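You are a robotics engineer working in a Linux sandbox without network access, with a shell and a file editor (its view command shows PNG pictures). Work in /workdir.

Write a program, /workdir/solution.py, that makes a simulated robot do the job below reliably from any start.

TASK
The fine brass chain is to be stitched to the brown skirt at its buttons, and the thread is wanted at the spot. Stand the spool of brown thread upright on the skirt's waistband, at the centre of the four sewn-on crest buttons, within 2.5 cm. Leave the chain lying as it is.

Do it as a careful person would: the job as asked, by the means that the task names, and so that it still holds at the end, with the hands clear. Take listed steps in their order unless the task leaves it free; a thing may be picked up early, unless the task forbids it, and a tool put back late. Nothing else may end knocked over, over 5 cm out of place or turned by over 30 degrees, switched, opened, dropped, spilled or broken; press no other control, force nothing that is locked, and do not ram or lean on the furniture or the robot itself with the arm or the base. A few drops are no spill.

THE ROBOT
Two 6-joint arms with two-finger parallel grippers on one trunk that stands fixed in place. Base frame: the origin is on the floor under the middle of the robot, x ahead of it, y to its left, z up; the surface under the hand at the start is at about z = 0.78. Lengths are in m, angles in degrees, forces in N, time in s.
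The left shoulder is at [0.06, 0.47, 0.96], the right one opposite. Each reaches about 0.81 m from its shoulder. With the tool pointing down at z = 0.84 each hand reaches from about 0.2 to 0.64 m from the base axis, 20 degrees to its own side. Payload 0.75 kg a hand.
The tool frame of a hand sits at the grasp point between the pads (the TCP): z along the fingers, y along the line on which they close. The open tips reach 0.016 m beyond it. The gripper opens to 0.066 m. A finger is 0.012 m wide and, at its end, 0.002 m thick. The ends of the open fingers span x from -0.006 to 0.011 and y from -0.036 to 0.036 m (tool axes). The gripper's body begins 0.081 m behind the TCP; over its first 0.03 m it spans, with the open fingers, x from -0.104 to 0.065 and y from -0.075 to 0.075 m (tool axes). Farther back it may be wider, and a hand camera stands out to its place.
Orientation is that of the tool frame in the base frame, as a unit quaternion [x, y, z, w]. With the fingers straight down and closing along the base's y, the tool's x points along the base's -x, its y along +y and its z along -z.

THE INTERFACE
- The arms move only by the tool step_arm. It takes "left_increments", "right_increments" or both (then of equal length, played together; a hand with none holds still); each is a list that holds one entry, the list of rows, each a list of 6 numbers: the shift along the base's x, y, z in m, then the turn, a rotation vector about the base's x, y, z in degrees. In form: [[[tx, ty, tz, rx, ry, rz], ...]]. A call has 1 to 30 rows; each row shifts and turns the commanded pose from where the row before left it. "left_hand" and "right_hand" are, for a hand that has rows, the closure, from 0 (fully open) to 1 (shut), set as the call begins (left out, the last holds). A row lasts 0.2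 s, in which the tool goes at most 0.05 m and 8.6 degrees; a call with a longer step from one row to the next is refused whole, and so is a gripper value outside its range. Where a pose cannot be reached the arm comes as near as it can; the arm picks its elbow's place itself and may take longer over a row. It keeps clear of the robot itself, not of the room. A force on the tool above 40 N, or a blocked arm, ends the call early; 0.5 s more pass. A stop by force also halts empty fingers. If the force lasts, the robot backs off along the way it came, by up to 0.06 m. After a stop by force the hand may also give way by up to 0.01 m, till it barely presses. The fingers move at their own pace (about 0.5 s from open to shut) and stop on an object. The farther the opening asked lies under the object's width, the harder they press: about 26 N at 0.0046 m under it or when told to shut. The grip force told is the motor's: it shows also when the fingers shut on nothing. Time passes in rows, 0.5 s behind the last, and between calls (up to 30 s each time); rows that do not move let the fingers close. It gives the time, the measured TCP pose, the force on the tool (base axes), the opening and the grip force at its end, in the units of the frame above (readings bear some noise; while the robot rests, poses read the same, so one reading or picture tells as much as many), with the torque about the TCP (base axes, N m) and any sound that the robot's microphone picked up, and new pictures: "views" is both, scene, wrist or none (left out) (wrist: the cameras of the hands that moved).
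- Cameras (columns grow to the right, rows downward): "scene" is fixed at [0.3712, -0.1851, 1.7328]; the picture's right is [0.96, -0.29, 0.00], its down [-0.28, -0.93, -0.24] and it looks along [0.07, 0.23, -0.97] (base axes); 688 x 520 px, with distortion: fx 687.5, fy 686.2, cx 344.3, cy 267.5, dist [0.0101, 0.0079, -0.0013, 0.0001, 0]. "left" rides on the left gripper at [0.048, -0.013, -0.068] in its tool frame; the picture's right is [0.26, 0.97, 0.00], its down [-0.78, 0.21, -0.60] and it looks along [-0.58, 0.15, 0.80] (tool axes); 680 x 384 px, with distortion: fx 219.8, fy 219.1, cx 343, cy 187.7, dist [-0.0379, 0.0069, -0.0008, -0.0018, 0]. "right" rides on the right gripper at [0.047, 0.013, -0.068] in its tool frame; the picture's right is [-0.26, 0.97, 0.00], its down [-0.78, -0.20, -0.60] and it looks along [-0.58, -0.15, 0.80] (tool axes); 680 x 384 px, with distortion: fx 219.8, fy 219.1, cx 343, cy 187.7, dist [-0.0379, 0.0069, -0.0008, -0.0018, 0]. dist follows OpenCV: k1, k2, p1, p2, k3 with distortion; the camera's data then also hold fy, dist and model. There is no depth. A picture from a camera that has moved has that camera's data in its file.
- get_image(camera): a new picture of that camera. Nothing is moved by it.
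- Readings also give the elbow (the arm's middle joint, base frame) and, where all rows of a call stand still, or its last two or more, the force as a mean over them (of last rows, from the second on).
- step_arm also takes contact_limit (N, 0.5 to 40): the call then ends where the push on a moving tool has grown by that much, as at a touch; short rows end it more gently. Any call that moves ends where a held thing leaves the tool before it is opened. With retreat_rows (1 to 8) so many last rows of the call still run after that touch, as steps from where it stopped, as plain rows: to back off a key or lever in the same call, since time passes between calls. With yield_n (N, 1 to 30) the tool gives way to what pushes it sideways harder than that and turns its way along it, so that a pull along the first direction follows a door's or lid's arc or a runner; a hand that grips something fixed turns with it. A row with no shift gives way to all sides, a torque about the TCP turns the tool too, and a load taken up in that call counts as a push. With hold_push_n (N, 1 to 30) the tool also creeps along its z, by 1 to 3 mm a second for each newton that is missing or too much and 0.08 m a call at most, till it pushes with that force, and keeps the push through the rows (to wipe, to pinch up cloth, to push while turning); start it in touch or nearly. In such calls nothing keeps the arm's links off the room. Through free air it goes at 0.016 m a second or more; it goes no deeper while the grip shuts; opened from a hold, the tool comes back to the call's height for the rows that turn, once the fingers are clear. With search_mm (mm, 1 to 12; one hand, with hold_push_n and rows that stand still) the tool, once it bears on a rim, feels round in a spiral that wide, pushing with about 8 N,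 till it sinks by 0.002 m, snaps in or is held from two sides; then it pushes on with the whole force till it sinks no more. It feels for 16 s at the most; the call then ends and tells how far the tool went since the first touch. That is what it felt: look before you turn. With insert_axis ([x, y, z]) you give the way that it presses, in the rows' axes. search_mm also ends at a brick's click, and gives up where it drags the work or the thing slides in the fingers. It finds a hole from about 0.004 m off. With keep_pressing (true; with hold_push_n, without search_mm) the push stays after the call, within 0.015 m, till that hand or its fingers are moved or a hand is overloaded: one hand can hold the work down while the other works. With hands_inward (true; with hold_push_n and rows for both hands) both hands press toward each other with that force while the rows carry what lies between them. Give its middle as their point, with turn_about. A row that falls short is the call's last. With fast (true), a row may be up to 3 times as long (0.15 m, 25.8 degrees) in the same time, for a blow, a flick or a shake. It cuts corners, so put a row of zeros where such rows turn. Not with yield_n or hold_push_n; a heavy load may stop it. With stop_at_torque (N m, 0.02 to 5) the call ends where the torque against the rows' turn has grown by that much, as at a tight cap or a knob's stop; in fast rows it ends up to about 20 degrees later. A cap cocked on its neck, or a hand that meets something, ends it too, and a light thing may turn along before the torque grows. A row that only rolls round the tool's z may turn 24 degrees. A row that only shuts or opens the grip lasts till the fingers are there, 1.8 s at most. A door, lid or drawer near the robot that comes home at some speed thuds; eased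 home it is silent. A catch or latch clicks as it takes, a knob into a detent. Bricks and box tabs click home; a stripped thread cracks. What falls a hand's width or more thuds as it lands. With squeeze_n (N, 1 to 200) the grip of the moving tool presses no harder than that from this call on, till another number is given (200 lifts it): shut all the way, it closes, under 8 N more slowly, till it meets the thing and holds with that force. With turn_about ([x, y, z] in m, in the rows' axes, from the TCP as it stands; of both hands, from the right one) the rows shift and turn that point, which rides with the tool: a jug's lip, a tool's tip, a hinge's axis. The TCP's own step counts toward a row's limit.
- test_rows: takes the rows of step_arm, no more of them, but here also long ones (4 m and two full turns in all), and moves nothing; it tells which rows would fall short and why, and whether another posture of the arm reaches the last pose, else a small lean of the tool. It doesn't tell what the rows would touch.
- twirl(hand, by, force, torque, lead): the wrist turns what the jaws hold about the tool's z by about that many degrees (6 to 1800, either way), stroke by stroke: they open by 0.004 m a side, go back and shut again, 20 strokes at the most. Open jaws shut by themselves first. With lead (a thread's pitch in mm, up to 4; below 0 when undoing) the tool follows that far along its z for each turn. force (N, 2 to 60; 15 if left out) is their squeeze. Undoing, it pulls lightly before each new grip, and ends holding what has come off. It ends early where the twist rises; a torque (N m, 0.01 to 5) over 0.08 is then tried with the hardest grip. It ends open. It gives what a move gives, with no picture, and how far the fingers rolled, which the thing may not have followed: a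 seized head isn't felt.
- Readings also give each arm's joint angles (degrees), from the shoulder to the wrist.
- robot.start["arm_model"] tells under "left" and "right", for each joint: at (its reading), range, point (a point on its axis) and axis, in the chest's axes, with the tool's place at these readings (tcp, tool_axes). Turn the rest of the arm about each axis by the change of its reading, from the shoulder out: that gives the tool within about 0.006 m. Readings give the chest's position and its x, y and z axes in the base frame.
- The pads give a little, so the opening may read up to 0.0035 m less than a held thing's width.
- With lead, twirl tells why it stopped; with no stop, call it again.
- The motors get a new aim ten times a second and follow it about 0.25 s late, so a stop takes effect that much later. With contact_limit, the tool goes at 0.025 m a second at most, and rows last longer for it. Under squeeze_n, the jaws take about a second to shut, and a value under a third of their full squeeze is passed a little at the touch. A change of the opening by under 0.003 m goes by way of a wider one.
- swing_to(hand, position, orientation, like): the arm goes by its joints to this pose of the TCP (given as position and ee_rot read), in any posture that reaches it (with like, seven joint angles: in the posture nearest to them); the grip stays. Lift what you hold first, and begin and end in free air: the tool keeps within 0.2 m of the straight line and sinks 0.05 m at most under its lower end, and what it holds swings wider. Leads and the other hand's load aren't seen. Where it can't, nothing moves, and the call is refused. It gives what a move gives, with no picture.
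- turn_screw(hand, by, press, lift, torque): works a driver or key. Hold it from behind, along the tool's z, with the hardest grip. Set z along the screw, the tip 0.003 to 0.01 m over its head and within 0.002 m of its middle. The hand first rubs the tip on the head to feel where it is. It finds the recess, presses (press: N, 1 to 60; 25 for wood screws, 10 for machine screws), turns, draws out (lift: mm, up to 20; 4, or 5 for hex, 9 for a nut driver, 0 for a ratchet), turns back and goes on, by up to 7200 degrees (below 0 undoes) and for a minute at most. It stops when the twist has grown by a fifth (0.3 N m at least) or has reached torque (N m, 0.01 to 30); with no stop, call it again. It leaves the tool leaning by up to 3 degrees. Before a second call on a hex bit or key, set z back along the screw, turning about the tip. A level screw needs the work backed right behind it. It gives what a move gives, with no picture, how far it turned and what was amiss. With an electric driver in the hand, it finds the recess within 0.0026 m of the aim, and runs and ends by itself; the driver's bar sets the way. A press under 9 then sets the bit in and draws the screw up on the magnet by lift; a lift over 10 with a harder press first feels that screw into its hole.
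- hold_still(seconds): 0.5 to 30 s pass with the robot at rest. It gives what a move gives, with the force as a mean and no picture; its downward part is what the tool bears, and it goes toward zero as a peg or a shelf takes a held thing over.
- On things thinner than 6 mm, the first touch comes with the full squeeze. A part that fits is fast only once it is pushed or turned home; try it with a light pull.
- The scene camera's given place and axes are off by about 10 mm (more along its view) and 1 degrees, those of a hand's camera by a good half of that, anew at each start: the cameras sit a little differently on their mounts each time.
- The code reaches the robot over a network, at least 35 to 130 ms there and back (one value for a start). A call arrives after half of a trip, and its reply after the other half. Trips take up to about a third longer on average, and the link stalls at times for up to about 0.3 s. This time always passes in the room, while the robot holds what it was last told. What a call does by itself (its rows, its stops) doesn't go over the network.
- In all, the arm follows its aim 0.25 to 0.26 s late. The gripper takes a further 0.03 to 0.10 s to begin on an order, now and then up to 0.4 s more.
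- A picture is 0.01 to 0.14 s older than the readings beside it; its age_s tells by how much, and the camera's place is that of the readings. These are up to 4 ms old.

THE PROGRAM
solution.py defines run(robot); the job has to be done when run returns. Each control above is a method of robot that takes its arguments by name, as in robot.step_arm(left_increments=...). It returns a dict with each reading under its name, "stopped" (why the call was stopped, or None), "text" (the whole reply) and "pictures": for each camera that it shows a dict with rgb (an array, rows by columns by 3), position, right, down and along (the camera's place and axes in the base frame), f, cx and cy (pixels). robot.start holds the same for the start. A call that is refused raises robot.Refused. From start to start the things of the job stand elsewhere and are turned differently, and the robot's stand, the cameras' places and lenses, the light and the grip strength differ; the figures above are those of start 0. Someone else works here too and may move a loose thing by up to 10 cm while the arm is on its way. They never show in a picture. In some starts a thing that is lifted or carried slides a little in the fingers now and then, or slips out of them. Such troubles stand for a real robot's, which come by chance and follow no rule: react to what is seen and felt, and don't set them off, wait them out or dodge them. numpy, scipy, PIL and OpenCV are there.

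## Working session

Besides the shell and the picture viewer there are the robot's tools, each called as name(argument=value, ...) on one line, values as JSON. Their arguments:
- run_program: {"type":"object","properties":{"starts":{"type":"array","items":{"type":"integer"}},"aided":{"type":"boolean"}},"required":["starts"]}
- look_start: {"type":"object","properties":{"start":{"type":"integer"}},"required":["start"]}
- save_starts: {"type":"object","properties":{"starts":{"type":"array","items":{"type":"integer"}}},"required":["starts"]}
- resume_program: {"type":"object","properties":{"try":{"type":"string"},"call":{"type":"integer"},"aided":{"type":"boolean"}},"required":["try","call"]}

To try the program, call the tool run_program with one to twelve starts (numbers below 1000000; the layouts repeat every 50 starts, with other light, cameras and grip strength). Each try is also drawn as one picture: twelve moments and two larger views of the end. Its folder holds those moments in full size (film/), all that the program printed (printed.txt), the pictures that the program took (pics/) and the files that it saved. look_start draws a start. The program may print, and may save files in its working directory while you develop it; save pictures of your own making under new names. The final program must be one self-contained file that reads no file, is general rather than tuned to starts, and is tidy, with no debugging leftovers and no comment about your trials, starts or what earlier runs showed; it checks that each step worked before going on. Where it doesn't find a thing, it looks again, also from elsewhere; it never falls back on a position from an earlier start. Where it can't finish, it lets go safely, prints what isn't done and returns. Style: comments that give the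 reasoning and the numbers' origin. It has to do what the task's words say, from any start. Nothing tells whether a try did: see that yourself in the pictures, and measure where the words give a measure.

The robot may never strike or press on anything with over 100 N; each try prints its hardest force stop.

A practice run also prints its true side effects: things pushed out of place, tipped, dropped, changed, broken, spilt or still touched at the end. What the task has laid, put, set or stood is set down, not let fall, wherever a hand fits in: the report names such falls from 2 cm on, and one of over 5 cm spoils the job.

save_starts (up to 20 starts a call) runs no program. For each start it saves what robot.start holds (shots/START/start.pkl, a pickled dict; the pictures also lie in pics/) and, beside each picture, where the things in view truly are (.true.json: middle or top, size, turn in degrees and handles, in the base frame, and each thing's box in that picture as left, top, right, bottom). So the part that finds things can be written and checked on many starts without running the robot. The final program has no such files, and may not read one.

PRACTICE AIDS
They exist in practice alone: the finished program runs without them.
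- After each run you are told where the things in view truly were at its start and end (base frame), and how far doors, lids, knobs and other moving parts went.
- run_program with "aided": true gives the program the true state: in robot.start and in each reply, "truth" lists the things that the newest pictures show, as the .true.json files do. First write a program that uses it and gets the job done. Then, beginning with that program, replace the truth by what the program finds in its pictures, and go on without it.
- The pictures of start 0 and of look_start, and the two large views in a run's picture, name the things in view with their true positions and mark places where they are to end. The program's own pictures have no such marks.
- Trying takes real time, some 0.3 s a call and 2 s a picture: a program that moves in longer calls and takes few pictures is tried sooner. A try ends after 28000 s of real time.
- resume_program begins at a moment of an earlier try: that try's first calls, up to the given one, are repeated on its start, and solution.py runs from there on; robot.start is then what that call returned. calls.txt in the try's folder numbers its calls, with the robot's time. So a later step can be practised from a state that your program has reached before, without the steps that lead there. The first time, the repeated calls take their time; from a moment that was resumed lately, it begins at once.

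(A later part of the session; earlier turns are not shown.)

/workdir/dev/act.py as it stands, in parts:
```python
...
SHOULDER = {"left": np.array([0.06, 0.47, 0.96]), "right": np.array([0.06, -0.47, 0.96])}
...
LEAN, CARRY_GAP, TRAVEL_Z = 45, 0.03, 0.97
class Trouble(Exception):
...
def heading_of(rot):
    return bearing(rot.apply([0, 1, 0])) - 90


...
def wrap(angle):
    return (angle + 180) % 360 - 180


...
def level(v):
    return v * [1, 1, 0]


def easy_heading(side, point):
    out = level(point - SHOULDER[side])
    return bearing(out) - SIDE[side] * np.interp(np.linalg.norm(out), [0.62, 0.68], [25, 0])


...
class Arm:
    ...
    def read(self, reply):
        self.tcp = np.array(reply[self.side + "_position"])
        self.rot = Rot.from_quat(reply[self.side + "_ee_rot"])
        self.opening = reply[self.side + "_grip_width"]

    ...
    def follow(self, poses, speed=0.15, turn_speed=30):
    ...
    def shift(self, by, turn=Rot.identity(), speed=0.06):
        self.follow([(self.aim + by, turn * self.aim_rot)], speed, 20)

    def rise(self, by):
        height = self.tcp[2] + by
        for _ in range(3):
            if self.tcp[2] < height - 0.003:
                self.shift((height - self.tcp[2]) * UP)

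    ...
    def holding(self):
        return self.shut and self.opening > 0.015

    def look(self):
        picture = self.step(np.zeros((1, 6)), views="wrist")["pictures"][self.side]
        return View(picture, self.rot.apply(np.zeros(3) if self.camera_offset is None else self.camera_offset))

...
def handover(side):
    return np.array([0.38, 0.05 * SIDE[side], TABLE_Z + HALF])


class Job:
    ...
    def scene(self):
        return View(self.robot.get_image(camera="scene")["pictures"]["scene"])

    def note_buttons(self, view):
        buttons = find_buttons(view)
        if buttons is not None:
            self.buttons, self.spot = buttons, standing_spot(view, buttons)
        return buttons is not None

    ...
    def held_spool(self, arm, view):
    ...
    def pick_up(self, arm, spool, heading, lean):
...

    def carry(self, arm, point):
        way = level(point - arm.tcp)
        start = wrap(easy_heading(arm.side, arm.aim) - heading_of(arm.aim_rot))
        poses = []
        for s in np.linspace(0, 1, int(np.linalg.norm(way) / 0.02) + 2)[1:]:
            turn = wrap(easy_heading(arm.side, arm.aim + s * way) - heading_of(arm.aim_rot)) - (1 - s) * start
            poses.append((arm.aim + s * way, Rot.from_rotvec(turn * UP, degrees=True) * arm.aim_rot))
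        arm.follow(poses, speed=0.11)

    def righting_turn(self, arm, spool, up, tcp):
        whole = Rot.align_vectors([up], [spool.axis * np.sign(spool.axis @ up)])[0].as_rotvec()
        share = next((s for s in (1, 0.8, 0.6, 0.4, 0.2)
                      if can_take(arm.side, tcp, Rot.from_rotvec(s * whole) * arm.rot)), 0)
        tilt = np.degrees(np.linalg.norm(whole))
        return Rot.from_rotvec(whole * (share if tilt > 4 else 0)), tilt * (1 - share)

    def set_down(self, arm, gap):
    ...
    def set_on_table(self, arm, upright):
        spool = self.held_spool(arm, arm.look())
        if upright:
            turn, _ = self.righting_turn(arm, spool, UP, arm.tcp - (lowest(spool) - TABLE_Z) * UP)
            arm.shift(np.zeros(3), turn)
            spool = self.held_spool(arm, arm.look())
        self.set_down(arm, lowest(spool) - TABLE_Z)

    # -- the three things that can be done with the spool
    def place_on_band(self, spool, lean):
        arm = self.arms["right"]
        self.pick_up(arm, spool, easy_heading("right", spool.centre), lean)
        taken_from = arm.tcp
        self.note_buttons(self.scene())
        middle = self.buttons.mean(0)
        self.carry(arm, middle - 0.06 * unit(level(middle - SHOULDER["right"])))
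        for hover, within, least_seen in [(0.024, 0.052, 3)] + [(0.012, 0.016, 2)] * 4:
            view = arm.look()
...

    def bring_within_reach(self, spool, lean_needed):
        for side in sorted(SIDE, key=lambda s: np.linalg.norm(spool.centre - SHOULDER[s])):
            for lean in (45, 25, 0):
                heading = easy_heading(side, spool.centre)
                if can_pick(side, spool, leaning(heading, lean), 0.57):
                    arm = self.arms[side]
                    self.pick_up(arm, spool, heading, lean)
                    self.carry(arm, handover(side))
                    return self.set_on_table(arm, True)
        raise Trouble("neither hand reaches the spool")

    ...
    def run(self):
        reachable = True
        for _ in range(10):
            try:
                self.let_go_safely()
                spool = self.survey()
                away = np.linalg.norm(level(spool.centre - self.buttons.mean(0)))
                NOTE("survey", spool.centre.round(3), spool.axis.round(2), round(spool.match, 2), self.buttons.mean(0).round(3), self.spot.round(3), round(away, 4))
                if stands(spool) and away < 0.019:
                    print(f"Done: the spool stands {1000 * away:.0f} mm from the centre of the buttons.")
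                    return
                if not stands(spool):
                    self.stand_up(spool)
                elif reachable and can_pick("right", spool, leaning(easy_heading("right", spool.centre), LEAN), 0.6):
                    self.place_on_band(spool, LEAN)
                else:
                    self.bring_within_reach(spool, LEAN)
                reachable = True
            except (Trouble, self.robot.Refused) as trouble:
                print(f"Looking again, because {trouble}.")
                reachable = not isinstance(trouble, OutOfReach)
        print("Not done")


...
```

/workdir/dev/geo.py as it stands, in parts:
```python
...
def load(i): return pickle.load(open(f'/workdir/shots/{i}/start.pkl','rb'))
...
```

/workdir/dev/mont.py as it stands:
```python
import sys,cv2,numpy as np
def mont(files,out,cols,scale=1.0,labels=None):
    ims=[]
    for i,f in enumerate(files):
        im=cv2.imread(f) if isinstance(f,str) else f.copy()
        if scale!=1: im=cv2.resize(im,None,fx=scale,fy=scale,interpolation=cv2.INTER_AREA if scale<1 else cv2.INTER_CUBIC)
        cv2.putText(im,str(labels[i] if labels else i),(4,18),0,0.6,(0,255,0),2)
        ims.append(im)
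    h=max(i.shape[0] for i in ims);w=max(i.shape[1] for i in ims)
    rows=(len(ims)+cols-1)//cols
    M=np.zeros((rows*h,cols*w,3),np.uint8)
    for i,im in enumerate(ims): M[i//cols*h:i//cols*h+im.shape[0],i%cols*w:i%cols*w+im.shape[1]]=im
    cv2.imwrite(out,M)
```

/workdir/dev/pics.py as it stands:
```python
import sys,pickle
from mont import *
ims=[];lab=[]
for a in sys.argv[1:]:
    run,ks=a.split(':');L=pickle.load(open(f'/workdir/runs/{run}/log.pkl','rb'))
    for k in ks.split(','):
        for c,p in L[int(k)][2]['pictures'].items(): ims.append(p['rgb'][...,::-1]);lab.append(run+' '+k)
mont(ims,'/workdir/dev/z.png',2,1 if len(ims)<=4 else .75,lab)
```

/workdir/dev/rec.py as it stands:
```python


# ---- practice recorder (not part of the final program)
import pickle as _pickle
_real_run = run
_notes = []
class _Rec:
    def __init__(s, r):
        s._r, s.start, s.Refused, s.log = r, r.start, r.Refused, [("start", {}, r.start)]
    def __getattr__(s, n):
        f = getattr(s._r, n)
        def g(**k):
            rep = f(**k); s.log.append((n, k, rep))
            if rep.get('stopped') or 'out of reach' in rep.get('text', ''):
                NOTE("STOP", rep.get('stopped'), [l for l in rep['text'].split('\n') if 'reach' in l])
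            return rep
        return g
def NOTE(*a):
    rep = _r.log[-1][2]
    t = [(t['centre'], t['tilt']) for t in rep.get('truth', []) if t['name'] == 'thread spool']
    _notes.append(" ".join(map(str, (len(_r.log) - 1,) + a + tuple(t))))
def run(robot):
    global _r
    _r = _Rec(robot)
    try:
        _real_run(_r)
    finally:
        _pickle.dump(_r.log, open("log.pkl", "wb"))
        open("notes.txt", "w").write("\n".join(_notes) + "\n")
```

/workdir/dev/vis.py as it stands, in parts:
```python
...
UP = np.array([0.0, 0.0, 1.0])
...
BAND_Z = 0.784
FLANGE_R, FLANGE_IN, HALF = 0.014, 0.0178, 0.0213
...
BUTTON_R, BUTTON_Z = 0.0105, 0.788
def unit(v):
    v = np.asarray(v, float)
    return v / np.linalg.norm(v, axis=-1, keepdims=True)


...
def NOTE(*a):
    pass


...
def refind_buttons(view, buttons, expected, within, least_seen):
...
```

```bash
cd /workdir; for s in 2 3 4 6; do echo == $s; cat runs/005_start$s/notes.txt | cut -c1-230; done
```

```text
== 2
3 survey [ 0.335 -0.004  0.804] [ 0. -0.  1.] 0.83 [ 0.638 -0.087  0.788] [0.006 0.    0.   ] 0.3146 ([0.338, -0.028, 0.801], 0)
4 calib right [ 0.0043  0.0018 -0.0059] 0.9791666666666666 ([0.338, -0.028, 0.801], 0)
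7 pick [ 0.339 -0.02   0.804] [0.04 0.01 1.  ] 0.91 miss [15.3 -8.8 62. ] ([0.338, -0.028, 0.801], 0)
9 pick [ 0.343 -0.022  0.807] [0.06 0.02 1.  ] 0.81 miss [-8.  -4.6 36.4] ([0.338, -0.028, 0.801], 0)
11 pick [ 0.343 -0.023  0.806] [ 0.05 -0.    1.  ] 0.83 miss [ 2.3 -1.8 -0.2] ([0.338, -0.028, 0.801], 0)
15 held [0.0102 0.0005 0.0062] [-0.7  -0.03 -0.71] 0.65 0.0226 ([0.335, -0.029, 0.835], 2)
18 held [0.01   0.0006 0.0073] [-0.71 -0.04 -0.7 ] 0.63 0.0226 ([0.584, -0.117, 0.856], 3)
18 buttons [1.   1.   0.12 0.58] 0.091 ([0.584, -0.117, 0.856], 3)
18 place [ 59.   10.6 -54.3] turn [-0.  0.  0.] band [-1.   3.4 -1.3] 0.0 ([0.584, -0.117, 0.856], 3)
20 held [0.0096 0.0006 0.0089] [-0.75 -0.04 -0.66] 0.62 0.0226 ([0.645, -0.104, 0.824], 3)
20 buttons [0.   1.   0.5  0.83] 0.084 ([0.645, -0.104, 0.824], 3)
20 place [ -0.4  -4.4 -18.4] turn [ 0. -0. -0.] band [1.3 2.  0.6] 0.0 ([0.645, -0.104, 0.824], 3)
22 held [0.0095 0.0006 0.0087] [-0.75 -0.04 -0.66] 0.65 0.0226 ([0.646, -0.107, 0.821], 3)
22 buttons [0.08 1.   0.54 0.71] 0.088 ([0.646, -0.107, 0.821], 3)
22 place [ -1.2  -0.6 -15.9] turn [ 0. -0. -0.] band [1.3 2.1 0.7] 0.0 ([0.646, -0.107, 0.821], 3)
28 down [10.1  7.5  2.6  0.2 -0.6 -0.7] ([0.647, -0.108, 0.805], 3)
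38 survey [ 0.646 -0.09   0.803] [0. 0. 1.] 0.92 [ 0.638 -0.087  0.788] [0.006 0.    0.   ] 0.0082 ([0.649, -0.11, 0.805], 0)
== 3
3 survey [0.306 0.046 0.804] [ 0. -0.  1.] 0.81 [ 0.609 -0.109  0.788] [0.006 0.    0.   ] 0.3398 ([0.339, 0.045, 0.801], 0)
4 calib right [ 0.0052 -0.0031 -0.0077] 1.0 ([0.339, 0.045, 0.801], 0)
7 pick [0.334 0.049 0.796] [-0.    0.04  1.  ] 0.88 miss [  8.6 -28.4  81.8] ([0.339, 0.045, 0.801], 0)
9 pick [0.335 0.046 0.799] [0.01 0.05 1.  ] 0.76 miss [-7.4 -2.6 34.8] ([0.339, 0.045, 0.801], 0)
11 pick [0.336 0.046 0.799] [0.01 0.03 1.  ] 0.81 miss [-0.2 -1.3 -1.4] ([0.339, 0.045, 0.801], 0)
16 held [ 0.0078 -0.0011  0.0064] [-0.73  0.01 -0.69] 0.56 0.0228 ([0.336, 0.041, 0.834], 2)
19 held [ 0.0079 -0.0011  0.0067] [-0.73  0.02 -0.69] 0.58 0.0228 ([0.56, -0.137, 0.855], 0)
19 buttons [0.83 1.   0.38 0.  ] 0.083 ([0.56, -0.137, 0.855], 0)
21 held [ 0.008  -0.0008  0.0062] [-0.72  0.02 -0.69] 0.58 0.0228 ([0.339, 0.032, 0.846], 1)
23 held [ 0.0078 -0.0012  0.0062] [-0.72  0.02 -0.69] 0.58 0.0228 ([0.339, 0.032, 0.847], 1)
33 down [22.3 18.6 16.5 13.7  8.   5.4  3.  -2.4 -2.2 -2.4] ([0.34, 0.038, 0.801], 0)
43 survey [0.307 0.039 0.804] [ 0. -0.  1.] 0.78 [ 0.609 -0.108  0.788] [0.006 0.    0.   ] 0.3358 ([0.34, 0.038, 0.801], 0)
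46 pick [0.335 0.042 0.796] [-0.    0.04  1.  ] 0.85 miss [  8.3 -31.4  80.2] ([0.34, 0.038, 0.801], 0)
48 pick [0.335 0.039 0.799] [0.01 0.05 1.  ] 0.77 miss [-6.6 -3.2 35.2] ([0.34, 0.038, 0.801], 0)
50 pick [0.337 0.039 0.799] [0.01 0.03 1.  ] 0.78 miss [-0.6 -0.8 -1.3] ([0.34, 0.038, 0.801], 0)
54 held [ 0.0069 -0.0011  0.0058] [-0.72  0.03 -0.69] 0.61 0.0224 ([0.337, 0.035, 0.832], 1)
57 held [ 0.0069 -0.0009  0.0056] [-0.72  0.02 -0.69] 0.57 0.0224 ([0.564, -0.139, 0.855], 1)
57 buttons [1.   1.   0.   0.46] 0.081 ([0.564, -0.139, 0.855], 1)
57 place [ 67.6  30.7 -45.7] turn [-0.  0. -0.] band [-2.8  3.7  5.6] 0.0 ([0.564, -0.139, 0.855], 1)
59 held [ 0.0072 -0.0008  0.0056] [-0.72  0.01 -0.69] 0.5 0.0224 ([0.631, -0.107, 0.832], 1)
59 buttons [0.42 0.75 0.21 0.71] 0.091 ([0.631, -0.107, 0.832], 1)
59 place [ 16.3   1.3 -27.3] turn [ 0.  0. -0.] band [-0.7  1.5  2.4] 0.0 ([0.631, -0.107, 0.832], 1)
61 held [ 0.0068 -0.0009  0.0059] [-0.72  0.02 -0.69] 0.58 0.0224 ([0.647, -0.105, 0.815], 1)
61 buttons [0.5  0.71 0.46 0.62] 0.102 ([0.647, -0.105, 0.815], 1)
61 place [  0.5  -2.1 -10.8] turn [ 0.  0. -0.] band [-0.6  1.4  2.4] 0.0 ([0.647, -0.105, 0.815], 1)
66 down [10.8  8.4  2.8  0.6  0.3 -0.3] ([0.648, -0.104, 0.804], 1)
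76 survey [ 0.615 -0.104  0.804] [ 0.   -0.01  1.  ] 0.83 [ 0.609 -0.109  0.788] [0.006 0.    0.   ] 0.008 ([0.647, -0.103, 0.805], 0)
== 4
3 survey [ 0.444 -0.036  0.803] [-0.  0.  1.] 0.78 [ 0.684 -0.164  0.788] [0.006 0.    0.   ] 0.272 ([0.452, -0.034, 0.801], 0)
4 calib right [-0.0038 -0.0025  0.0029] 1.0 ([0.452, -0.034, 0.801], 0)
7 pick [ 0.444 -0.026  0.789] [-0.01  0.05  1.  ] 0.89 miss [ 7.1 -1.8 89.3] ([0.452, -0.034, 0.801], 0)
15 survey [ 0.352 -0.051  0.803] [0. 0. 1.] 0.88 [ 0.684 -0.164  0.788] [0.006 0.    0.   ] 0.3503 ([0.361, -0.051, 0.801], 0)
18 pick [ 0.352 -0.044  0.789] [-0.01  0.04  1.  ] 0.8 miss [11.1 -2.1 90. ] ([0.361, -0.051, 0.801], 0)
20 pick [ 0.35  -0.045  0.794] [0.01 0.06 1.  ] 0.76 miss [-9.6 -0.3 35.1] ([0.361, -0.051, 0.801], 0)
22 pick [ 0.351 -0.045  0.795] [0.   0.03 1.  ] 0.82 miss [-1.  -0.5 -0.6] ([0.361, -0.051, 0.801], 0)
26 held [ 0.0071 -0.0011  0.0066] [-0.73  0.03 -0.69] 0.58 0.0226 ([0.359, -0.053, 0.832], 1)
29 held [ 0.007  -0.0012  0.0068] [-0.73  0.02 -0.68] 0.61 0.0226 ([0.635, -0.195, 0.843], 1)
29 buttons [0.96 1.   0.38 1.  ] 0.106 ([0.635, -0.195, 0.843], 1)
29 place [ 62.   38.5 -39. ] turn [ 0. -0.  0.] band [-1.6 -0.6  1.5] 0.0 ([0.635, -0.195, 0.843], 1)
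31 held [ 0.007  -0.0012  0.0073] [-0.73  0.02 -0.68] 0.58 0.0226 ([0.699, -0.159, 0.825], 1)
31 buttons [0.   1.   0.38 0.58] 0.082 ([0.699, -0.159, 0.825], 1)
31 place [ -2.4   1.9 -21.4] turn [ 0.5 -4.4  0.1] band [-1.2 -2.3  0.8] 0.0 ([0.699, -0.159, 0.825], 1)
33 held [ 0.007  -0.001   0.0068] [-0.73  0.02 -0.68] 0.63 0.0226 ([0.697, -0.158, 0.805], 3)
33 buttons [0.62 1.   0.62 0.54] 0.109 ([0.697, -0.158, 0.805], 3)
33 place [ 0.1  1.4 -0.4] turn [-0.  0. -0.] band [-2.   0.8  1. ] 0.0 ([0.697, -0.158, 0.805], 3)
35 down [0.3 1.2 0.9] ([0.697, -0.157, 0.805], 3)
45 survey [ 0.691 -0.162  0.803] [0. 0. 1.] 0.94 [ 0.684 -0.164  0.788] [0.006 0.    0.   ] 0.0075 ([0.698, -0.154, 0.805], 0)
== 6
3 survey [ 0.321 -0.007  0.803] [ 0. -0.  1.] 0.8 [ 0.648 -0.102  0.788] [0.006 0.    0.   ] 0.3401 ([0.311, -0.006, 0.801], 0)
4 calib right [-0.0011  0.0028  0.0012] 0.9791666666666666 ([0.311, -0.006, 0.801], 0)
7 pick [ 0.304 -0.006  0.79 ] [-0.04  0.06  1.  ] 0.82 miss [16.1 12.2 82.6] ([0.311, -0.006, 0.801], 0)
9 pick [ 0.302 -0.005  0.795] [-0.03  0.08  1.  ] 0.69 miss [-9.8  2.4 37.6] ([0.311, -0.006, 0.801], 0)
11 pick [ 0.303 -0.004  0.796] [-0.03  0.05  1.  ] 0.77 miss [-2.2 -1.6 -0.4] ([0.311, -0.006, 0.801], 0)
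15 held [ 0.0038 -0.0013  0.0061] [-0.73  0.06 -0.68] 0.57 0.0222 ([0.308, -0.008, 0.832], 1)
18 held [ 0.0018 -0.0016  0.0052] [-0.73  0.08 -0.68] 0.57 0.0217 ([0.603, -0.132, 0.849], 0)
18 buttons [1.   1.   0.42 1.  ] 0.108 ([0.603, -0.132, 0.849], 0)
18 place [ 41.8  23.8 -43.8] turn [ 0. -0.  0.] band [-3.3 -1.   1.8] 0.0 ([0.603, -0.132, 0.849], 0)
20 held [ 0.0018 -0.0019  0.0052] [-0.73  0.08 -0.68] 0.56 0.0217 ([0.646, -0.111, 0.828], 1)
20 buttons [0.5  1.   0.62 0.71] 0.099 ([0.646, -0.111, 0.828], 1)
20 place [ -0.5   2.2 -21.7] turn [ 0.  0. -0.] band [-3.6 -0.4  1.6] 0.0 ([0.646, -0.111, 0.828], 1)
22 held [ 0.0019 -0.0017  0.0045] [-0.73  0.08 -0.68] 0.57 0.0217 ([0.645, -0.108, 0.818], 1)
22 buttons [0.75 0.96 0.67 0.79] 0.106 ([0.645, -0.108, 0.818], 1)
22 place [  1.6   0.2 -12. ] turn [ 0.  0. -0.] band [-3.7 -0.4  1.7] 0.0 ([0.645, -0.108, 0.818], 1)
29 down [12.   9.3  8.3  3.8  2.5 -0.2 -0.8 -1. ] ([0.645, -0.105, 0.805], 0)
39 survey [ 0.648 -0.098  0.803] [-0.  0.  1.] 1.0 [ 0.648 -0.103  0.788] [0.006 0.    0.   ] 0.0046 ([0.642, -0.103, 0.806], 1)
```

```bash
cd /workdir/dev; cat > lag.py <<'E'
import pickle,sys,numpy as np
for run in sys.argv[1:]:
    L=pickle.load(open(f'/workdir/runs/{run}/log.pkl','rb'))
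    aim=np.array(L[0][2]['right_position']);print(run)
    for i,(n,k,r) in enumerate(L):
        if 'right_increments' in k:
            d=np.sum(k['right_increments'][0],0)[:3];aim=aim+d
            if np.abs(d).max()>0.005: print(' ',i,(d*1e3).round().astype(int),'tcp-aim',((np.array(r['right_position'])-aim)*1e3).round().astype(int),'z',r['right_position'][2])
E
python lag.py 005_start2 005_start4 | head -60; python pics.py 005_start3:19,57 005_start4:29 005_start6:18
```

```text
005_start2
  2 [ -15 -138  -22] tcp-aim [3 2 2] z 1.0323
  5 [ 15 201 -60] tcp-aim [-1 -3  2] z 0.9719
  6 [ 12  18 -78] tcp-aim [-1  0  6] z 0.898
  8 [ 11  33 -54] tcp-aim [-2 -5  0] z 0.8382
  10 [  7  31 -20] tcp-aim [-4 -4  1] z 0.8187
  13 [ 0  0 30] tcp-aim [ -5  -7 -20] z 0.8275
  14 [ 0  0 21] tcp-aim [ -6  -7 -19] z 0.8496
  17 [249 -96   0] tcp-aim [-5 -2 -2] z 0.8666
  19 [ 60  11 -30] tcp-aim [-4 -2 -5] z 0.8338
  21 [ 0 -5 -6] tcp-aim [-3 -1 -1] z 0.8316
  23 [ 0  0 -8] tcp-aim [-2 -1  1] z 0.8254
  29 [0 0 5] tcp-aim [-1 -1  0] z 0.8148
  31 [ 0  0 45] tcp-aim [ -8  -5 -35] z 0.8245
  32 [ 0  0 33] tcp-aim [ -7  -4 -37] z 0.8553
  34 [ 0  0 45] tcp-aim [ -4  -2 -36] z 0.9013
  36 [-210 -128   33] tcp-aim [  4  -3 -11] z 0.9592
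  37 [-144  -65   60] tcp-aim [6 0 0] z 1.0295
005_start4
  2 [ -14 -136  -63] tcp-aim [2 3 0] z 1.0299
  5 [ 79 147 -60] tcp-aim [-3 -4  0] z 0.97
  6 [ 43  43 -78] tcp-aim [-2  1  5] z 0.8969
  8 [ 17  56 -68] tcp-aim [-4 -5  0] z 0.824
  10 [ 0  0 45] tcp-aim [ -6  -6 -21] z 0.8472
  11 [ 0  0 22] tcp-aim [ -5  -5 -22] z 0.8686
  13 [-76 -83  80] tcp-aim [ -2  -2 -15] z 0.9552
  14 [ -63 -163   60] tcp-aim [0 2 1] z 1.0306
  16 [ 45 179 -60] tcp-aim [-2 -3  1] z 0.9714
  17 [ -6  -7 -79] tcp-aim [-1  0  8] z 0.8994
  19 [ 10  56 -71] tcp-aim [-5 -4  2] z 0.8228
  21 [  5  31 -18] tcp-aim [-4 -5  2] z 0.8046
  24 [ 0  0 30] tcp-aim [ -6  -5 -15] z 0.8173
  25 [ 0  0 18] tcp-aim [ -6  -6 -16] z 0.8341
  28 [ 282 -143    0] tcp-aim [-8  0 -2] z 0.8478
  30 [ 62  39 -15] tcp-aim [-5 -5 -5] z 0.8303
  32 [-3  2 -9] tcp-aim [ -4  -4 -16] z 0.8099
  36 [0 0 5] tcp-aim [ -4  -4 -15] z 0.8102
  38 [ 0  0 45] tcp-aim [ -9  -6 -35] z 0.8345
  39 [ 0  0 20] tcp-aim [ -8  -5 -37] z 0.8528
  41 [ 0  0 45] tcp-aim [ -6  -2 -37] z 0.8979
  43 [-235 -121   35] tcp-aim [  1   1 -10] z 0.9595
  44 [-160  -36   60] tcp-aim [2 0 0] z 1.03
```

View /workdir/dev/z.png

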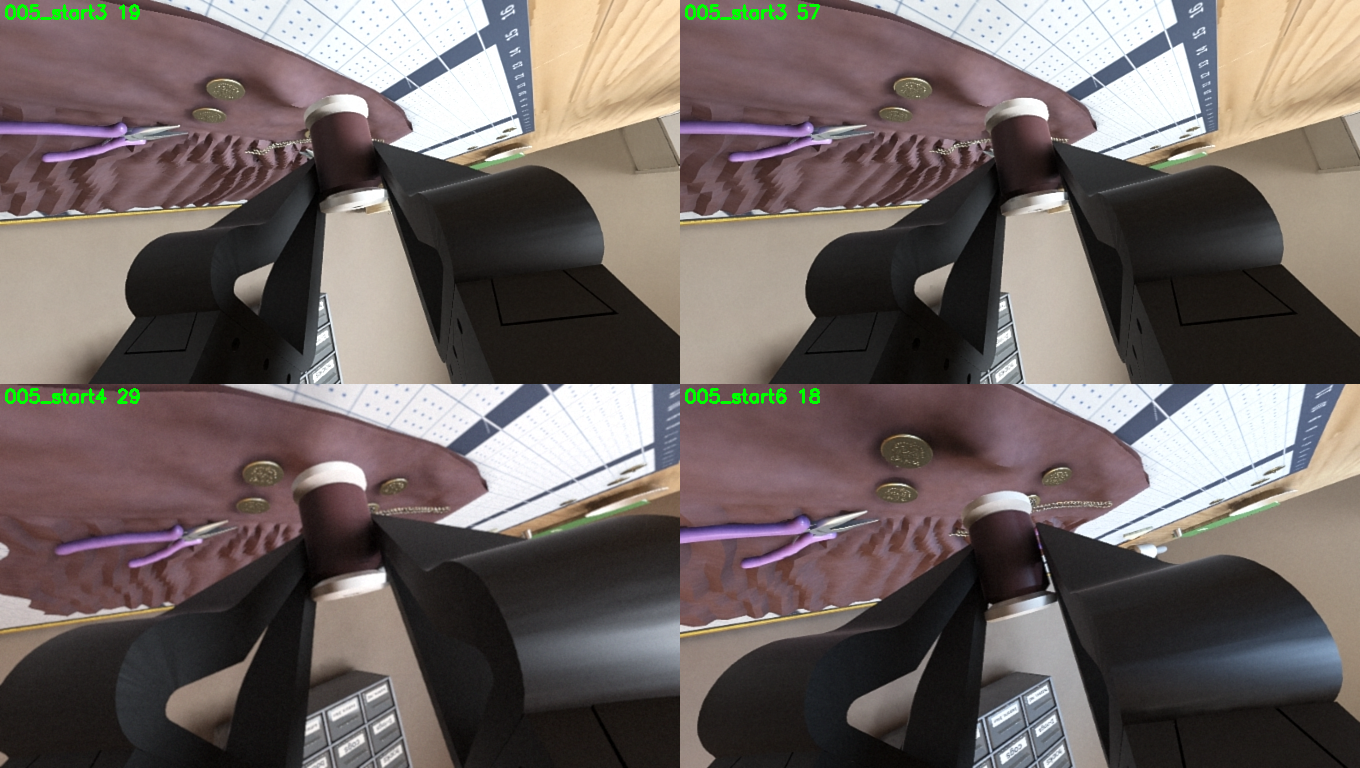

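View /workdir/start0/pics/000_scene.png

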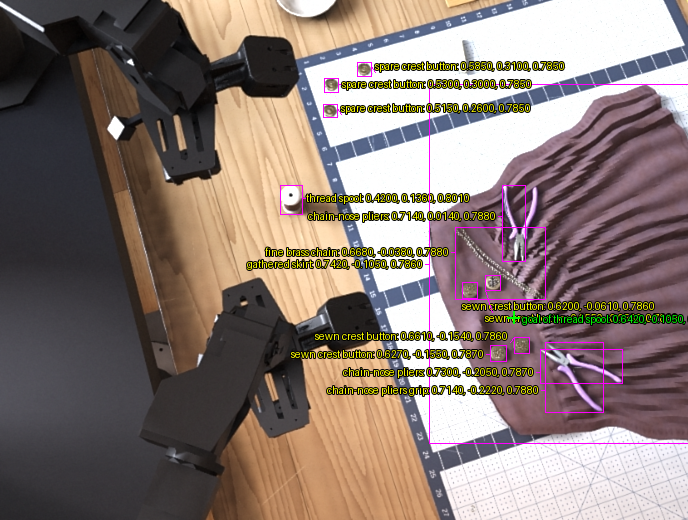

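```bash
cd /workdir/dev; cp act.py act_v1.py; python - <<'E'
s=open('act.py').read()
old=s[s.index("    def carry(self, arm, point):"):s.index("    def righting_turn")]
new='''    def carry(self, arm, point):
        first, way, height = arm.aim, level(point - arm.tcp), arm.tcp[2]
        askew = wrap(heading_of(arm.aim_rot) - easy_heading(arm.side, first))
        legs = int(np.linalg.norm(way) / 0.1) + 1
        for leg in range(legs):
            sink, poses = arm.aim[2] - height - (arm.aim[2] - arm.tcp[2]) / 2, []
            for part in (0.25, 0.5, 0.75, 1):
                s = (leg + part) / legs
                aim = level(first + s * way) + (arm.aim[2] - part * sink) * UP
                turn = wrap(easy_heading(arm.side, aim) + (1 - s) * askew - heading_of(arm.aim_rot))
                poses.append((aim, Rot.from_rotvec(turn * UP, degrees=True) * arm.aim_rot))
            arm.follow(poses, speed=0.13)
            NOTE("leg", arm.tcp, round(arm.tcp[2] - height, 3))

'''
s=s.replace(old,new)
s=s.replace("(share if tilt > 4 else 0)","(share if tilt > 6 else 0)")
old=s[s.index("    def place_on_band"):s.index("    def bring_within_reach")]
new='''    def sight_buttons(self, arm, middle):
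        ahead = unit(level(middle - SHOULDER[arm.side]))
        for short, aside in ((0.03, 0), (0.005, 0), (0.03, 0.025), (0.03, -0.025), (0.065, 0)):
            self.carry(arm, middle - short * ahead + aside * np.cross(UP, ahead))
            view = arm.look()
            seen = refind_buttons(view, self.buttons, middle, 0.052, 3)
            if seen is not None:
                return view, seen
        raise Trouble("the hand's camera does not show the buttons")

    def bring_over_spot(self, arm, middle):
        view, (middle, band) = self.sight_buttons(arm, middle)
        for _ in range(7):
            spool, up = self.held_spool(arm, view), band.apply(UP)
            target = middle + band.apply(self.spot) + (BAND_Z - BUTTON_Z + HALF) * up
            turn, tilt_left = self.righting_turn(arm, spool, up, arm.tcp + target - spool.centre)
            if tilt_left > 15:
                raise Trouble("the spool has swung too far in the grip")
            miss = target - arm.tcp - turn.apply(spool.centre - arm.tcp)
            gap = -miss @ up
            off = np.linalg.norm(miss + gap * up)
            NOTE("place", (miss * 1e3).round(1), "turn", turn.as_rotvec(degrees=True).round(1), "band", band.as_rotvec(degrees=True).round(1), round(tilt_left, 1))
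            if gap < 0.022 and off < 0.004 and turn.magnitude() == 0:
                break
            hover = 0.026 if off > 0.012 or turn.magnitude() > 0 else 0.014
            before = arm.tcp
            arm.rise(hover - gap)
            arm.shift(miss + hover * up - (arm.tcp - before), turn, speed=0.05)
            view = arm.look()
            middle, band = refind_buttons(view, self.buttons, middle, 0.016, 2) or (middle, band)
        else:
            if off > 0.01:
                raise Trouble("the hand does not settle over the centre of the buttons")
            gap = hover
        return gap

    def place_on_band(self, spool):
        arm = self.arms["right"]
        taken = self.pick_up(arm, spool, easy_heading("right", spool.centre), LEAN)
        bias = level(taken.centre - spool.centre)
        self.note_buttons(self.scene())
        try:
            gap = self.bring_over_spot(arm, self.buttons.mean(0) + bias * (np.linalg.norm(bias) < 0.04))
        except Trouble:
            if arm.holding():
                self.carry(arm, handover("right"))
                self.set_on_table(arm, True)
            raise
        self.set_down(arm, gap)

'''
s=s.replace(old,new)
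s=s.replace("def bring_within_reach(self, spool, lean_needed)","def bring_within_reach(self, spool)")
s=s.replace("self.place_on_band(spool, LEAN)","self.place_on_band(spool)").replace("self.bring_within_reach(spool, LEAN)","self.bring_within_reach(spool)")
open('act.py','w').write(s)
E
cat vis.py act.py rec.py > ../solution.py; python -c "import ast;ast.parse(open('../solution.py').read())"
```

```text
(no output)
```

run_program(starts=[3,7,8,9,11,13,14,15], aided=true)

```text
start 3: the program ran to its end; ended at 55 s after 40 calls; force stops 0; side effects: none; picture: runs/006_start3/film.png
truly, at the start (base frame, m): thread spool middle [0.339, 0.045, 0.801], turned 10.0 degrees; gathered skirt middle [0.742, -0.105, 0.786], its own corners [[0.598, 0.048, 0.789], [0.614, -0.261, 0.789], [0.997, -0.377, 0.783], [0.99, 0.156, 0.783]], 100% lying open; fine brass chain middle [0.668, -0.038, 0.788]; spare crest button middle [0.515, 0.26, 0.785], turned 40.0 degrees; sewn crest button middle [0.627, -0.155, 0.787], turned -93.0 degrees; sewn crest button middle [0.661, -0.154, 0.786], turned -97.0 degrees; spare crest button middle [0.53, 0.3, 0.785], turned -70.0 degrees; sewn crest button middle [0.62, -0.061, 0.786], turned -89.0 degrees; large cog charm middle [0.585, -0.485, 0.783], turned -90.0 degrees; chain-nose pliers grip middle [0.714, -0.221, 0.788], turned to 20.8 degrees (shut 21.0, open 0.0); sewn crest button middle [0.655, -0.059, 0.786], turned -58.0 degrees; spare crest button middle [0.585, 0.31, 0.785], turned -150.0 degrees; chain-nose pliers middle [0.73, -0.205, 0.787], turned 135.0 degrees; large cog charm middle [0.64, -0.492, 0.783], turned -40.0 degrees; small cog charm middle [0.61, -0.518, 0.783], turned -65.0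 degrees; chain-nose pliers middle [0.714, 0.014, 0.788], turned -103.0 degrees
truly, at the end (base frame, m): thread spool middle [0.647, -0.102, 0.805], turned -38.0 degrees; gathered skirt middle [0.742, -0.105, 0.786], its own corners [[0.598, 0.048, 0.789], [0.614, -0.261, 0.789], [0.997, -0.377, 0.783], [0.99, 0.156, 0.783]], 100% lying open; fine brass chain middle [0.668, -0.038, 0.788]; spare crest button middle [0.515, 0.26, 0.785], turned 40.0 degrees; spare crest button middle [0.53, 0.3, 0.785], turned -70.0 degrees; spare crest button middle [0.585, 0.31, 0.785], turned -150.0 degrees; white dish middle [0.54, 0.46, 0.79], turned -90.0 degrees; large cog charm middle [0.585, -0.485, 0.783], turned -90.0 degrees; sewn crest button middle [0.627, -0.155, 0.787], turned -93.0 degrees
truly, parts that move: chain-nose pliers grip turns from 21 (shut) to 0 (open) degrees: 20.8 at the start, 20.8 to 20.8 on the way, 20.8 at the end; chain-nose pliers grip turns from 17 (shut) to 0 (open) degrees: 17 at the start, 17 to 17 on the way, 17 at the end; chain-nose pliers grip turns from 17 (shut) to 0 (open) degrees: 17 at the start, 17 to 17 on the way, 17 at the end; chain-nose pliers grip turns from 21 (shut) to 0 (open) degrees: 20.8 at the start, 20.8 to 20.8 on the way, 20.8 at the end
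Done: the spool stands 8 mm from the centre of the buttons.

start 7: the program ran to its end; ended at 51 s after 38 calls; force stops 0; side effects: none; picture: runs/006_start7/film.png
truly, at the start (base frame, m): thread spool middle [0.392, 0.01, 0.801], turned -137.0 degrees; gathered skirt middle [0.742, -0.105, 0.786], its own corners [[0.598, 0.048, 0.789], [0.614, -0.262, 0.789], [0.997, -0.377, 0.783], [0.99, 0.156, 0.783]], 100% lying open; fine brass chain middle [0.668, -0.038, 0.788]; spare crest button middle [0.515, 0.26, 0.785], turned 40.0 degrees; spare crest button middle [0.53, 0.3, 0.785], turned -70.0 degrees; spare crest button middle [0.585, 0.31, 0.785], turned -150.0 degrees; sewn crest button middle [0.62, -0.061, 0.786], turned -89.0 degrees; sewn crest button middle [0.655, -0.059, 0.786], turned -58.0 degrees; white dish middle [0.54, 0.46, 0.79], turned -90.0 degrees
truly, at the end (base frame, m): thread spool middle [0.648, -0.113, 0.805], turned -175.0 degrees; gathered skirt middle [0.742, -0.105, 0.786], its own corners [[0.598, 0.048, 0.789], [0.614, -0.262, 0.789], [0.997, -0.377, 0.783], [0.99, 0.156, 0.783]], 100% lying open; fine brass chain middle [0.668, -0.038, 0.788]; spare crest button middle [0.515, 0.26, 0.785], turned 40.0 degrees; spare crest button middle [0.53, 0.3, 0.785], turned -70.0 degrees; white dish middle [0.54, 0.46, 0.79], turned -90.0 degrees; spare crest button middle [0.585, 0.31, 0.785], turned -150.0 degrees; large cog charm middle [0.585, -0.485, 0.783], turned -90.0 degrees; sewn crest button middle [0.627, -0.155, 0.787], turned -93.0 degrees; small cog charm middle [0.61, -0.518, 0.783], turned -65.0 degrees
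truly, parts that move: chain-nose pliers grip turns from 21 (shut) to 0 (open) degrees: 20.8 at the start, 20.8 to 20.8 on the way, 20.8 at the end; chain-nose pliers grip turns from 17 (shut) to 0 (open) degrees: 17 at the start, 17 to 17 on the way, 17 at the end; chain-nose pliers grip turns from 21 (shut) to 0 (open) degrees: 20.8 at the start, 20.8 to 20.8 on the way, 20.8 at the end
Done: the spool stands 8 mm from the centre of the buttons.

start 8: the program ran to its end; ended at 54 s after 40 calls; force stops 0; side effects: none; picture: runs/006_start8/film.png
truly, at the start (base frame, m): thread spool middle [0.409, -0.029, 0.801], turned -64.0 degrees; gathered skirt middle [0.742, -0.105, 0.786], its own corners [[0.598, 0.048, 0.789], [0.614, -0.262, 0.789], [0.997, -0.377, 0.783], [0.99, 0.156, 0.783]], 100% lying open; fine brass chain middle [0.668, -0.038, 0.788]; spare crest button middle [0.515, 0.26, 0.785], turned 40.0 degrees; spare crest button middle [0.53, 0.3, 0.785], turned -70.0 degrees; sewn crest button middle [0.62, -0.061, 0.786], turned -89.0 degrees; spare crest button middle [0.585, 0.31, 0.785], turned -150.0 degrees; sewn crest button middle [0.655, -0.059, 0.786], turned -58.0 degrees; sewn crest button middle [0.627, -0.155, 0.787], turned -93.0 degrees; chain-nose pliers middle [0.714, 0.014, 0.788], turned -103.0 degrees; sewn crest button middle [0.661, -0.154, 0.786], turned -97.0 degrees
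truly, at the end (base frame, m): thread spool middle [0.65, -0.108, 0.805], turned -109.0 degrees; gathered skirt middle [0.742, -0.105, 0.786], its own corners [[0.598, 0.048, 0.789], [0.614, -0.262, 0.789], [0.997, -0.377, 0.783], [0.99, 0.156, 0.783]], 100% lying open; fine brass chain middle [0.668, -0.038, 0.788]; spare crest button middle [0.515, 0.26, 0.785], turned 40.0 degrees; spare crest button middle [0.53, 0.3, 0.785], turned -70.0 degrees; spare crest button middle [0.585, 0.31, 0.785], turned -150.0 degrees; white dish middle [0.54, 0.46, 0.79], turned -90.0 degrees; large cog charm middle [0.585, -0.485, 0.783], turned -90.0 degrees; sewn crest button middle [0.627, -0.155, 0.787], turned -93.0 degrees
truly, parts that move: chain-nose pliers grip turns from 21 (shut) to 0 (open) degrees: 20.8 at the start, 20.8 to 20.8 on the way, 20.8 at the end; chain-nose pliers grip turns from 17 (shut) to 0 (open) degrees: 17 at the start, 17 to 17 on the way, 17 at the end; chain-nose pliers grip turns from 21 (shut) to 0 (open) degrees: 20.8 at the start, 20.8 to 20.8 on the way, 20.8 at the end
Done: the spool stands 9 mm from the centre of the buttons.

start 9: the program ran to its end; ended at 53 s after 40 calls; force stops 0; side effects: none; picture: runs/006_start9/film.png
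truly, at the start (base frame, m): thread spool middle [0.37, 0.086, 0.801], turned 16.0 degrees; gathered skirt middle [0.742, -0.105, 0.786], its own corners [[0.598, 0.048, 0.789], [0.614, -0.262, 0.789], [0.997, -0.377, 0.783], [0.99, 0.156, 0.783]], 100% lying open; fine brass chain middle [0.668, -0.038, 0.788]; spare crest button middle [0.515, 0.26, 0.785], turned 40.0 degrees; spare crest button middle [0.53, 0.3, 0.785], turned -70.0 degrees; spare crest button middle [0.585, 0.31, 0.785], turned -150.0 degrees; sewn crest button middle [0.627, -0.155, 0.787], turned -93.0 degrees; sewn crest button middle [0.62, -0.061, 0.786], turned -89.0 degrees
truly, at the end (base frame, m): thread spool middle [0.648, -0.106, 0.805], turned -26.0 degrees; gathered skirt middle [0.742, -0.105, 0.786], its own corners [[0.598, 0.048, 0.789], [0.614, -0.262, 0.789], [0.997, -0.377, 0.783], [0.99, 0.156, 0.783]], 100% lying open; fine brass chain middle [0.668, -0.038, 0.788]; spare crest button middle [0.515, 0.26, 0.785], turned 40.0 degrees; spare crest button middle [0.53, 0.3, 0.785], turned -70.0 degrees; spare crest button middle [0.585, 0.31, 0.785], turned -150.0 degrees; white dish middle [0.54, 0.46, 0.79], turned -90.0 degrees; large cog charm middle [0.585, -0.485, 0.783], turned -90.0 degrees; sewn crest button middle [0.627, -0.155, 0.787], turned -93.0 degrees; small cog charm middle [0.61, -0.518, 0.783], turned -65.0 degrees
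truly, parts that move: chain-nose pliers grip turns from 17 (shut) to 0 (open) degrees: 17 at the start, 17 to 17 on the way, 17 at the end; chain-nose pliers grip turns from 17 (shut) to 0 (open) degrees: 17 at the start, 17 to 17 on the way, 17 at the end; chain-nose pliers grip turns from 21 (shut) to 0 (open) degrees: 20.8 at the start, 20.8 to 20.8 on the way, 20.8 at the end; chain-nose pliers grip turns from 21 (shut) to 0 (open) degrees: 20.8 at the start, 20.8 to 20.8 on the way, 20.8 at the end
Done: the spool stands 7 mm from the centre of the buttons.

start 11: the program ran to its end; ended at 251 s after 147 calls; force stops 0; side effects: none; picture: runs/006_start11/film.png
truly, at the start (base frame, m): thread spool middle [0.313, -0.041, 0.801], turned -97.0 degrees; gathered skirt middle [0.742, -0.155, 0.786], its own corners [[0.598, -0.002, 0.789], [0.614, -0.312, 0.789], [0.997, -0.427, 0.783], [0.99, 0.106, 0.783]], 100% lying open; fine brass chain middle [0.668, -0.088, 0.788]; spare crest button middle [0.515, 0.21, 0.785], turned 40.0 degrees; spare crest button middle [0.53, 0.25, 0.785], turned -70.0 degrees; sewn crest button middle [0.62, -0.111, 0.786], turned -89.0 degrees; sewn crest button middle [0.627, -0.205, 0.787], turned -93.0 degrees; spare crest button middle [0.585, 0.26, 0.785], turned -150.0 degrees; sewn crest button middle [0.655, -0.109, 0.786], turned -58.0 degrees; sewn crest button middle [0.661, -0.204, 0.786], turned -97.0 degrees; chain-nose pliers middle [0.714, -0.036, 0.788], turned -103.0 degrees; chain-nose pliers grip middle [0.714, -0.272, 0.788], turned to 20.8 degrees (shut 21.0, open 0.0); chain-nose pliers grip middle [0.735, -0.039, 0.788], turned to 17.0 degrees (shut 17.0, open 0.0);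 chain-nose pliers middle [0.73, -0.255, 0.787], turned 135.0 degrees
truly, at the end (base frame, m): thread spool middle [0.306, -0.094, 0.801], turned -102.0 degrees; gathered skirt middle [0.742, -0.155, 0.786], its own corners [[0.598, -0.002, 0.789], [0.614, -0.312, 0.789], [0.997, -0.427, 0.783], [0.99, 0.106, 0.783]], 100% lying open; fine brass chain middle [0.668, -0.088, 0.788]; sewn crest button middle [0.62, -0.111, 0.786], turned -89.0 degrees; sewn crest button middle [0.627, -0.205, 0.787], turned -93.0 degrees; spare crest button middle [0.515, 0.21, 0.785], turned 40.0 degrees; sewn crest button middle [0.655, -0.109, 0.786], turned -58.0 degrees; spare crest button middle [0.53, 0.25, 0.785], turned -70.0 degrees; white dish middle [0.54, 0.41, 0.79], turned -90.0 degrees; sewn crest button middle [0.661, -0.204, 0.786], turned -97.0 degrees; spare crest button middle [0.585, 0.26, 0.785], turned -150.0 degrees; chain-nose pliers middle [0.714, -0.036, 0.788], turned -103.0 degrees; chain-nose pliers grip middle [0.735, -0.039, 0.788], turned to 17.0 degrees (shut 17.0, open 0.0); chain-nose pliers grip middle [0.714, -0.272, 0.788], turned to 20.8 degrees (shut 21.0, open 0.0)
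truly, parts that move: chain-nose pliers grip turns from 21 (shut) to 0 (open) degrees: 20.8 at the start, 20.8 to 20.8 on the way, 20.8 at the end; chain-nose pliers grip turns from 17 (shut) to 0 (open) degrees: 17 at the start, 17 to 17 on the way, 17 at the end; chain-nose pliers grip turns from 21 (shut) to 0 (open) degrees: 20.8 at the start, 20.8 to 20.8 on the way, 20.8 at the end; chain-nose pliers grip turns from 17 (shut) to 0 (open) degrees: 17 at the start, 17 to 17 on the way, 17 at the end
Looking again, because the spool is no longer where it was seen.
Looking again, because the spool is no longer where it was seen.
Looking again, because the spool is no longer where it was seen.
Looking again, because the spool is no longer where it was seen.
Looking again, because the spool is not recognised between the fingers.
Looking again, because the spool is no longer where it was seen.
Looking again, because the spool is no longer where it was seen.
Looking again, because the spool is no longer where it was seen.
Looking again, because the spool is no longer where it was seen.
Looking again, because the spool is no longer where it was seen.
Not done

start 13: the program ran to its end; ended at 53 s after 42 calls; force stops 0; side effects: none; picture: runs/006_start13/film.png
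truly, at the start (base frame, m): thread spool middle [0.37, -0.001, 0.801], turned -51.0 degrees; gathered skirt middle [0.742, -0.155, 0.786], its own corners [[0.598, -0.002, 0.789], [0.614, -0.312, 0.789], [0.997, -0.427, 0.783], [0.99, 0.106, 0.783]], 100% lying open; fine brass chain middle [0.668, -0.088, 0.788]; spare crest button middle [0.515, 0.21, 0.785], turned 40.0 degrees; spare crest button middle [0.53, 0.25, 0.785], turned -70.0 degrees; sewn crest button middle [0.627, -0.205, 0.787], turned -93.0 degrees; sewn crest button middle [0.62, -0.111, 0.786], turned -89.0 degrees; spare crest button middle [0.585, 0.26, 0.785], turned -150.0 degrees; sewn crest button middle [0.661, -0.204, 0.786], turned -97.0 degrees; sewn crest button middle [0.655, -0.109, 0.786], turned -58.0 degrees; chain-nose pliers grip middle [0.714, -0.272, 0.788], turned to 20.8 degrees (shut 21.0, open 0.0); white dish middle [0.54, 0.41, 0.79], turned -90.0 degrees; chain-nose pliers middle [0.73, -0.255, 0.787], turned 135.0 degrees; chain-nose pliers middle [0.714, -0.036, 0.788], turned -103.0 degrees; chain-nose pliers grip middle [0.735, -0.039, 0.788], turned to 17.0 degrees (shut 17.0, open 0.0); marking chalk middle [0.723, 0.233, 0.786], turned -70.0 degrees
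truly, at the end (base frame, m): thread spool middle [0.652, -0.154, 0.805], turned -87.0 degrees; gathered skirt middle [0.742, -0.155, 0.786], its own corners [[0.598, -0.002, 0.789], [0.614, -0.312, 0.789], [0.997, -0.427, 0.783], [0.99, 0.106, 0.783]], 100% lying open; fine brass chain middle [0.668, -0.088, 0.788]; spare crest button middle [0.515, 0.21, 0.785], turned 40.0 degrees; spare crest button middle [0.53, 0.25, 0.785], turned -70.0 degrees; white dish middle [0.54, 0.41, 0.79], turned -90.0 degrees; spare crest button middle [0.585, 0.26, 0.785], turned -150.0 degrees; sewn crest button middle [0.627, -0.205, 0.787], turned -93.0 degrees; sewn crest button middle [0.62, -0.111, 0.786], turned -89.0 degrees; sewn crest button middle [0.661, -0.204, 0.786], turned -97.0 degrees; large cog charm middle [0.585, -0.535, 0.783], turned -90.0 degrees
truly, parts that move: chain-nose pliers grip turns from 21 (shut) to 0 (open) degrees: 20.8 at the start, 20.8 to 20.8 on the way, 20.8 at the end; chain-nose pliers grip turns from 17 (shut) to 0 (open) degrees: 17 at the start, 17 to 17 on the way, 17 at the end; chain-nose pliers grip turns from 21 (shut) to 0 (open) degrees: 20.8 at the start, 20.8 to 20.8 on the way, 20.8 at the end
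Done: the spool stands 11 mm from the centre of the buttons.

start 14: the program ran to its end; ended at 63 s after 48 calls; force stops 0; side effects: none; picture: runs/006_start14/film.png
truly, at the start (base frame, m): thread spool middle [0.369, -0.008, 0.801], turned 157.0 degrees; gathered skirt middle [0.742, -0.105, 0.786], its own corners [[0.598, 0.048, 0.789], [0.614, -0.262, 0.789], [0.997, -0.377, 0.783], [0.99, 0.156, 0.783]], 100% lying open; fine brass chain middle [0.668, -0.038, 0.788]; spare crest button middle [0.515, 0.26, 0.785], turned 40.0 degrees; spare crest button middle [0.53, 0.3, 0.785], turned -70.0 degrees; spare crest button middle [0.585, 0.31, 0.785], turned -150.0 degrees; sewn crest button middle [0.62, -0.061, 0.786], turned -89.0 degrees; sewn crest button middle [0.627, -0.155, 0.787], turned -93.0 degrees; sewn crest button middle [0.655, -0.059, 0.786], turned -58.0 degrees; sewn crest button middle [0.661, -0.154, 0.786], turned -97.0 degrees; large cog charm middle [0.585, -0.485, 0.783], turned -90.0 degrees; chain-nose pliers middle [0.714, 0.014, 0.788], turned -103.0 degrees
truly, at the end (base frame, m): thread spool middle [0.648, -0.103, 0.805], turned 122.0 degrees; gathered skirt middle [0.742, -0.105, 0.786], its own corners [[0.598, 0.048, 0.789], [0.614, -0.262, 0.789], [0.997, -0.377, 0.783], [0.99, 0.155, 0.783]], 100% lying open; fine brass chain middle [0.668, -0.038, 0.788]; spare crest button middle [0.515, 0.26, 0.785], turned 40.0 degrees; spare crest button middle [0.53, 0.3, 0.785], turned -70.0 degrees; spare crest button middle [0.585, 0.31, 0.785], turned -150.0 degrees; white dish middle [0.54, 0.46, 0.79], turned -90.0 degrees; large cog charm middle [0.585, -0.485, 0.783], turned -90.0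 degrees; sewn crest button middle [0.627, -0.155, 0.787], turned -93.0 degrees
truly, parts that move: chain-nose pliers grip turns from 21 (shut) to 0 (open) degrees: 20.8 at the start, 20.8 to 20.8 on the way, 20.8 at the end; chain-nose pliers grip turns from 21 (shut) to 0 (open) degrees: 20.8 at the start, 20.8 to 20.8 on the way, 20.8 at the end; chain-nose pliers grip turns from 17 (shut) to 0 (open) degrees: 17 at the start, 17 to 17 on the way, 17 at the end
Done: the spool stands 8 mm from the centre of the buttons.

start 15: the program ran to its end; ended at 54 s after 40 calls; force stops 0; side effects: none; picture: runs/006_start15/film.png
truly, at the start (base frame, m): thread spool middle [0.361, 0.031, 0.801], turned 76.0 degrees; gathered skirt middle [0.742, -0.105, 0.786], its own corners [[0.598, 0.048, 0.789], [0.614, -0.262, 0.789], [0.997, -0.377, 0.783], [0.99, 0.156, 0.783]], 100% lying open; fine brass chain middle [0.668, -0.038, 0.788]; sewn crest button middle [0.627, -0.155, 0.787], turned -93.0 degrees; sewn crest button middle [0.62, -0.061, 0.786], turned -89.0 degrees; sewn crest button middle [0.661, -0.154, 0.786], turned -97.0 degrees; spare crest button middle [0.515, 0.26, 0.785], turned 40.0 degrees; sewn crest button middle [0.655, -0.059, 0.786], turned -58.0 degrees; spare crest button middle [0.53, 0.3, 0.785], turned -70.0 degrees; chain-nose pliers grip middle [0.714, -0.222, 0.788], turned to 20.8 degrees (shut 21.0, open 0.0); large cog charm middle [0.585, -0.485, 0.783], turned -90.0 degrees; chain-nose pliers middle [0.73, -0.205, 0.787], turned 135.0 degrees
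truly, at the end (base frame, m): thread spool middle [0.652, -0.107, 0.805], turned 35.0 degrees; gathered skirt middle [0.742, -0.105, 0.786], its own corners [[0.598, 0.048, 0.789], [0.614, -0.262, 0.789], [0.997, -0.377, 0.783], [0.99, 0.156, 0.783]], 100% lying open; fine brass chain middle [0.668, -0.038, 0.788]; spare crest button middle [0.515, 0.26, 0.785], turned 40.0 degrees; spare crest button middle [0.53, 0.3, 0.785], turned -70.0 degrees; white dish middle [0.54, 0.46, 0.79], turned -90.0 degrees; spare crest button middle [0.585, 0.31, 0.785], turned -150.0 degrees; large cog charm middle [0.585, -0.485, 0.783], turned -90.0 degrees; sewn crest button middle [0.627, -0.155, 0.787], turned -93.0 degrees
truly, parts that move: chain-nose pliers grip turns from 21 (shut) to 0 (open) degrees: 20.8 at the start, 20.8 to 20.8 on the way, 20.8 at the end; chain-nose pliers grip turns from 17 (shut) to 0 (open) degrees: 17 at the start, 17 to 17 on the way, 17 at the end; chain-nose pliers grip turns from 21 (shut) to 0 (open) degrees: 20.8 at the start, 20.8 to 20.8 on the way, 20.8 at the end
Done: the spool stands 11 mm from the centre of the buttons.
```

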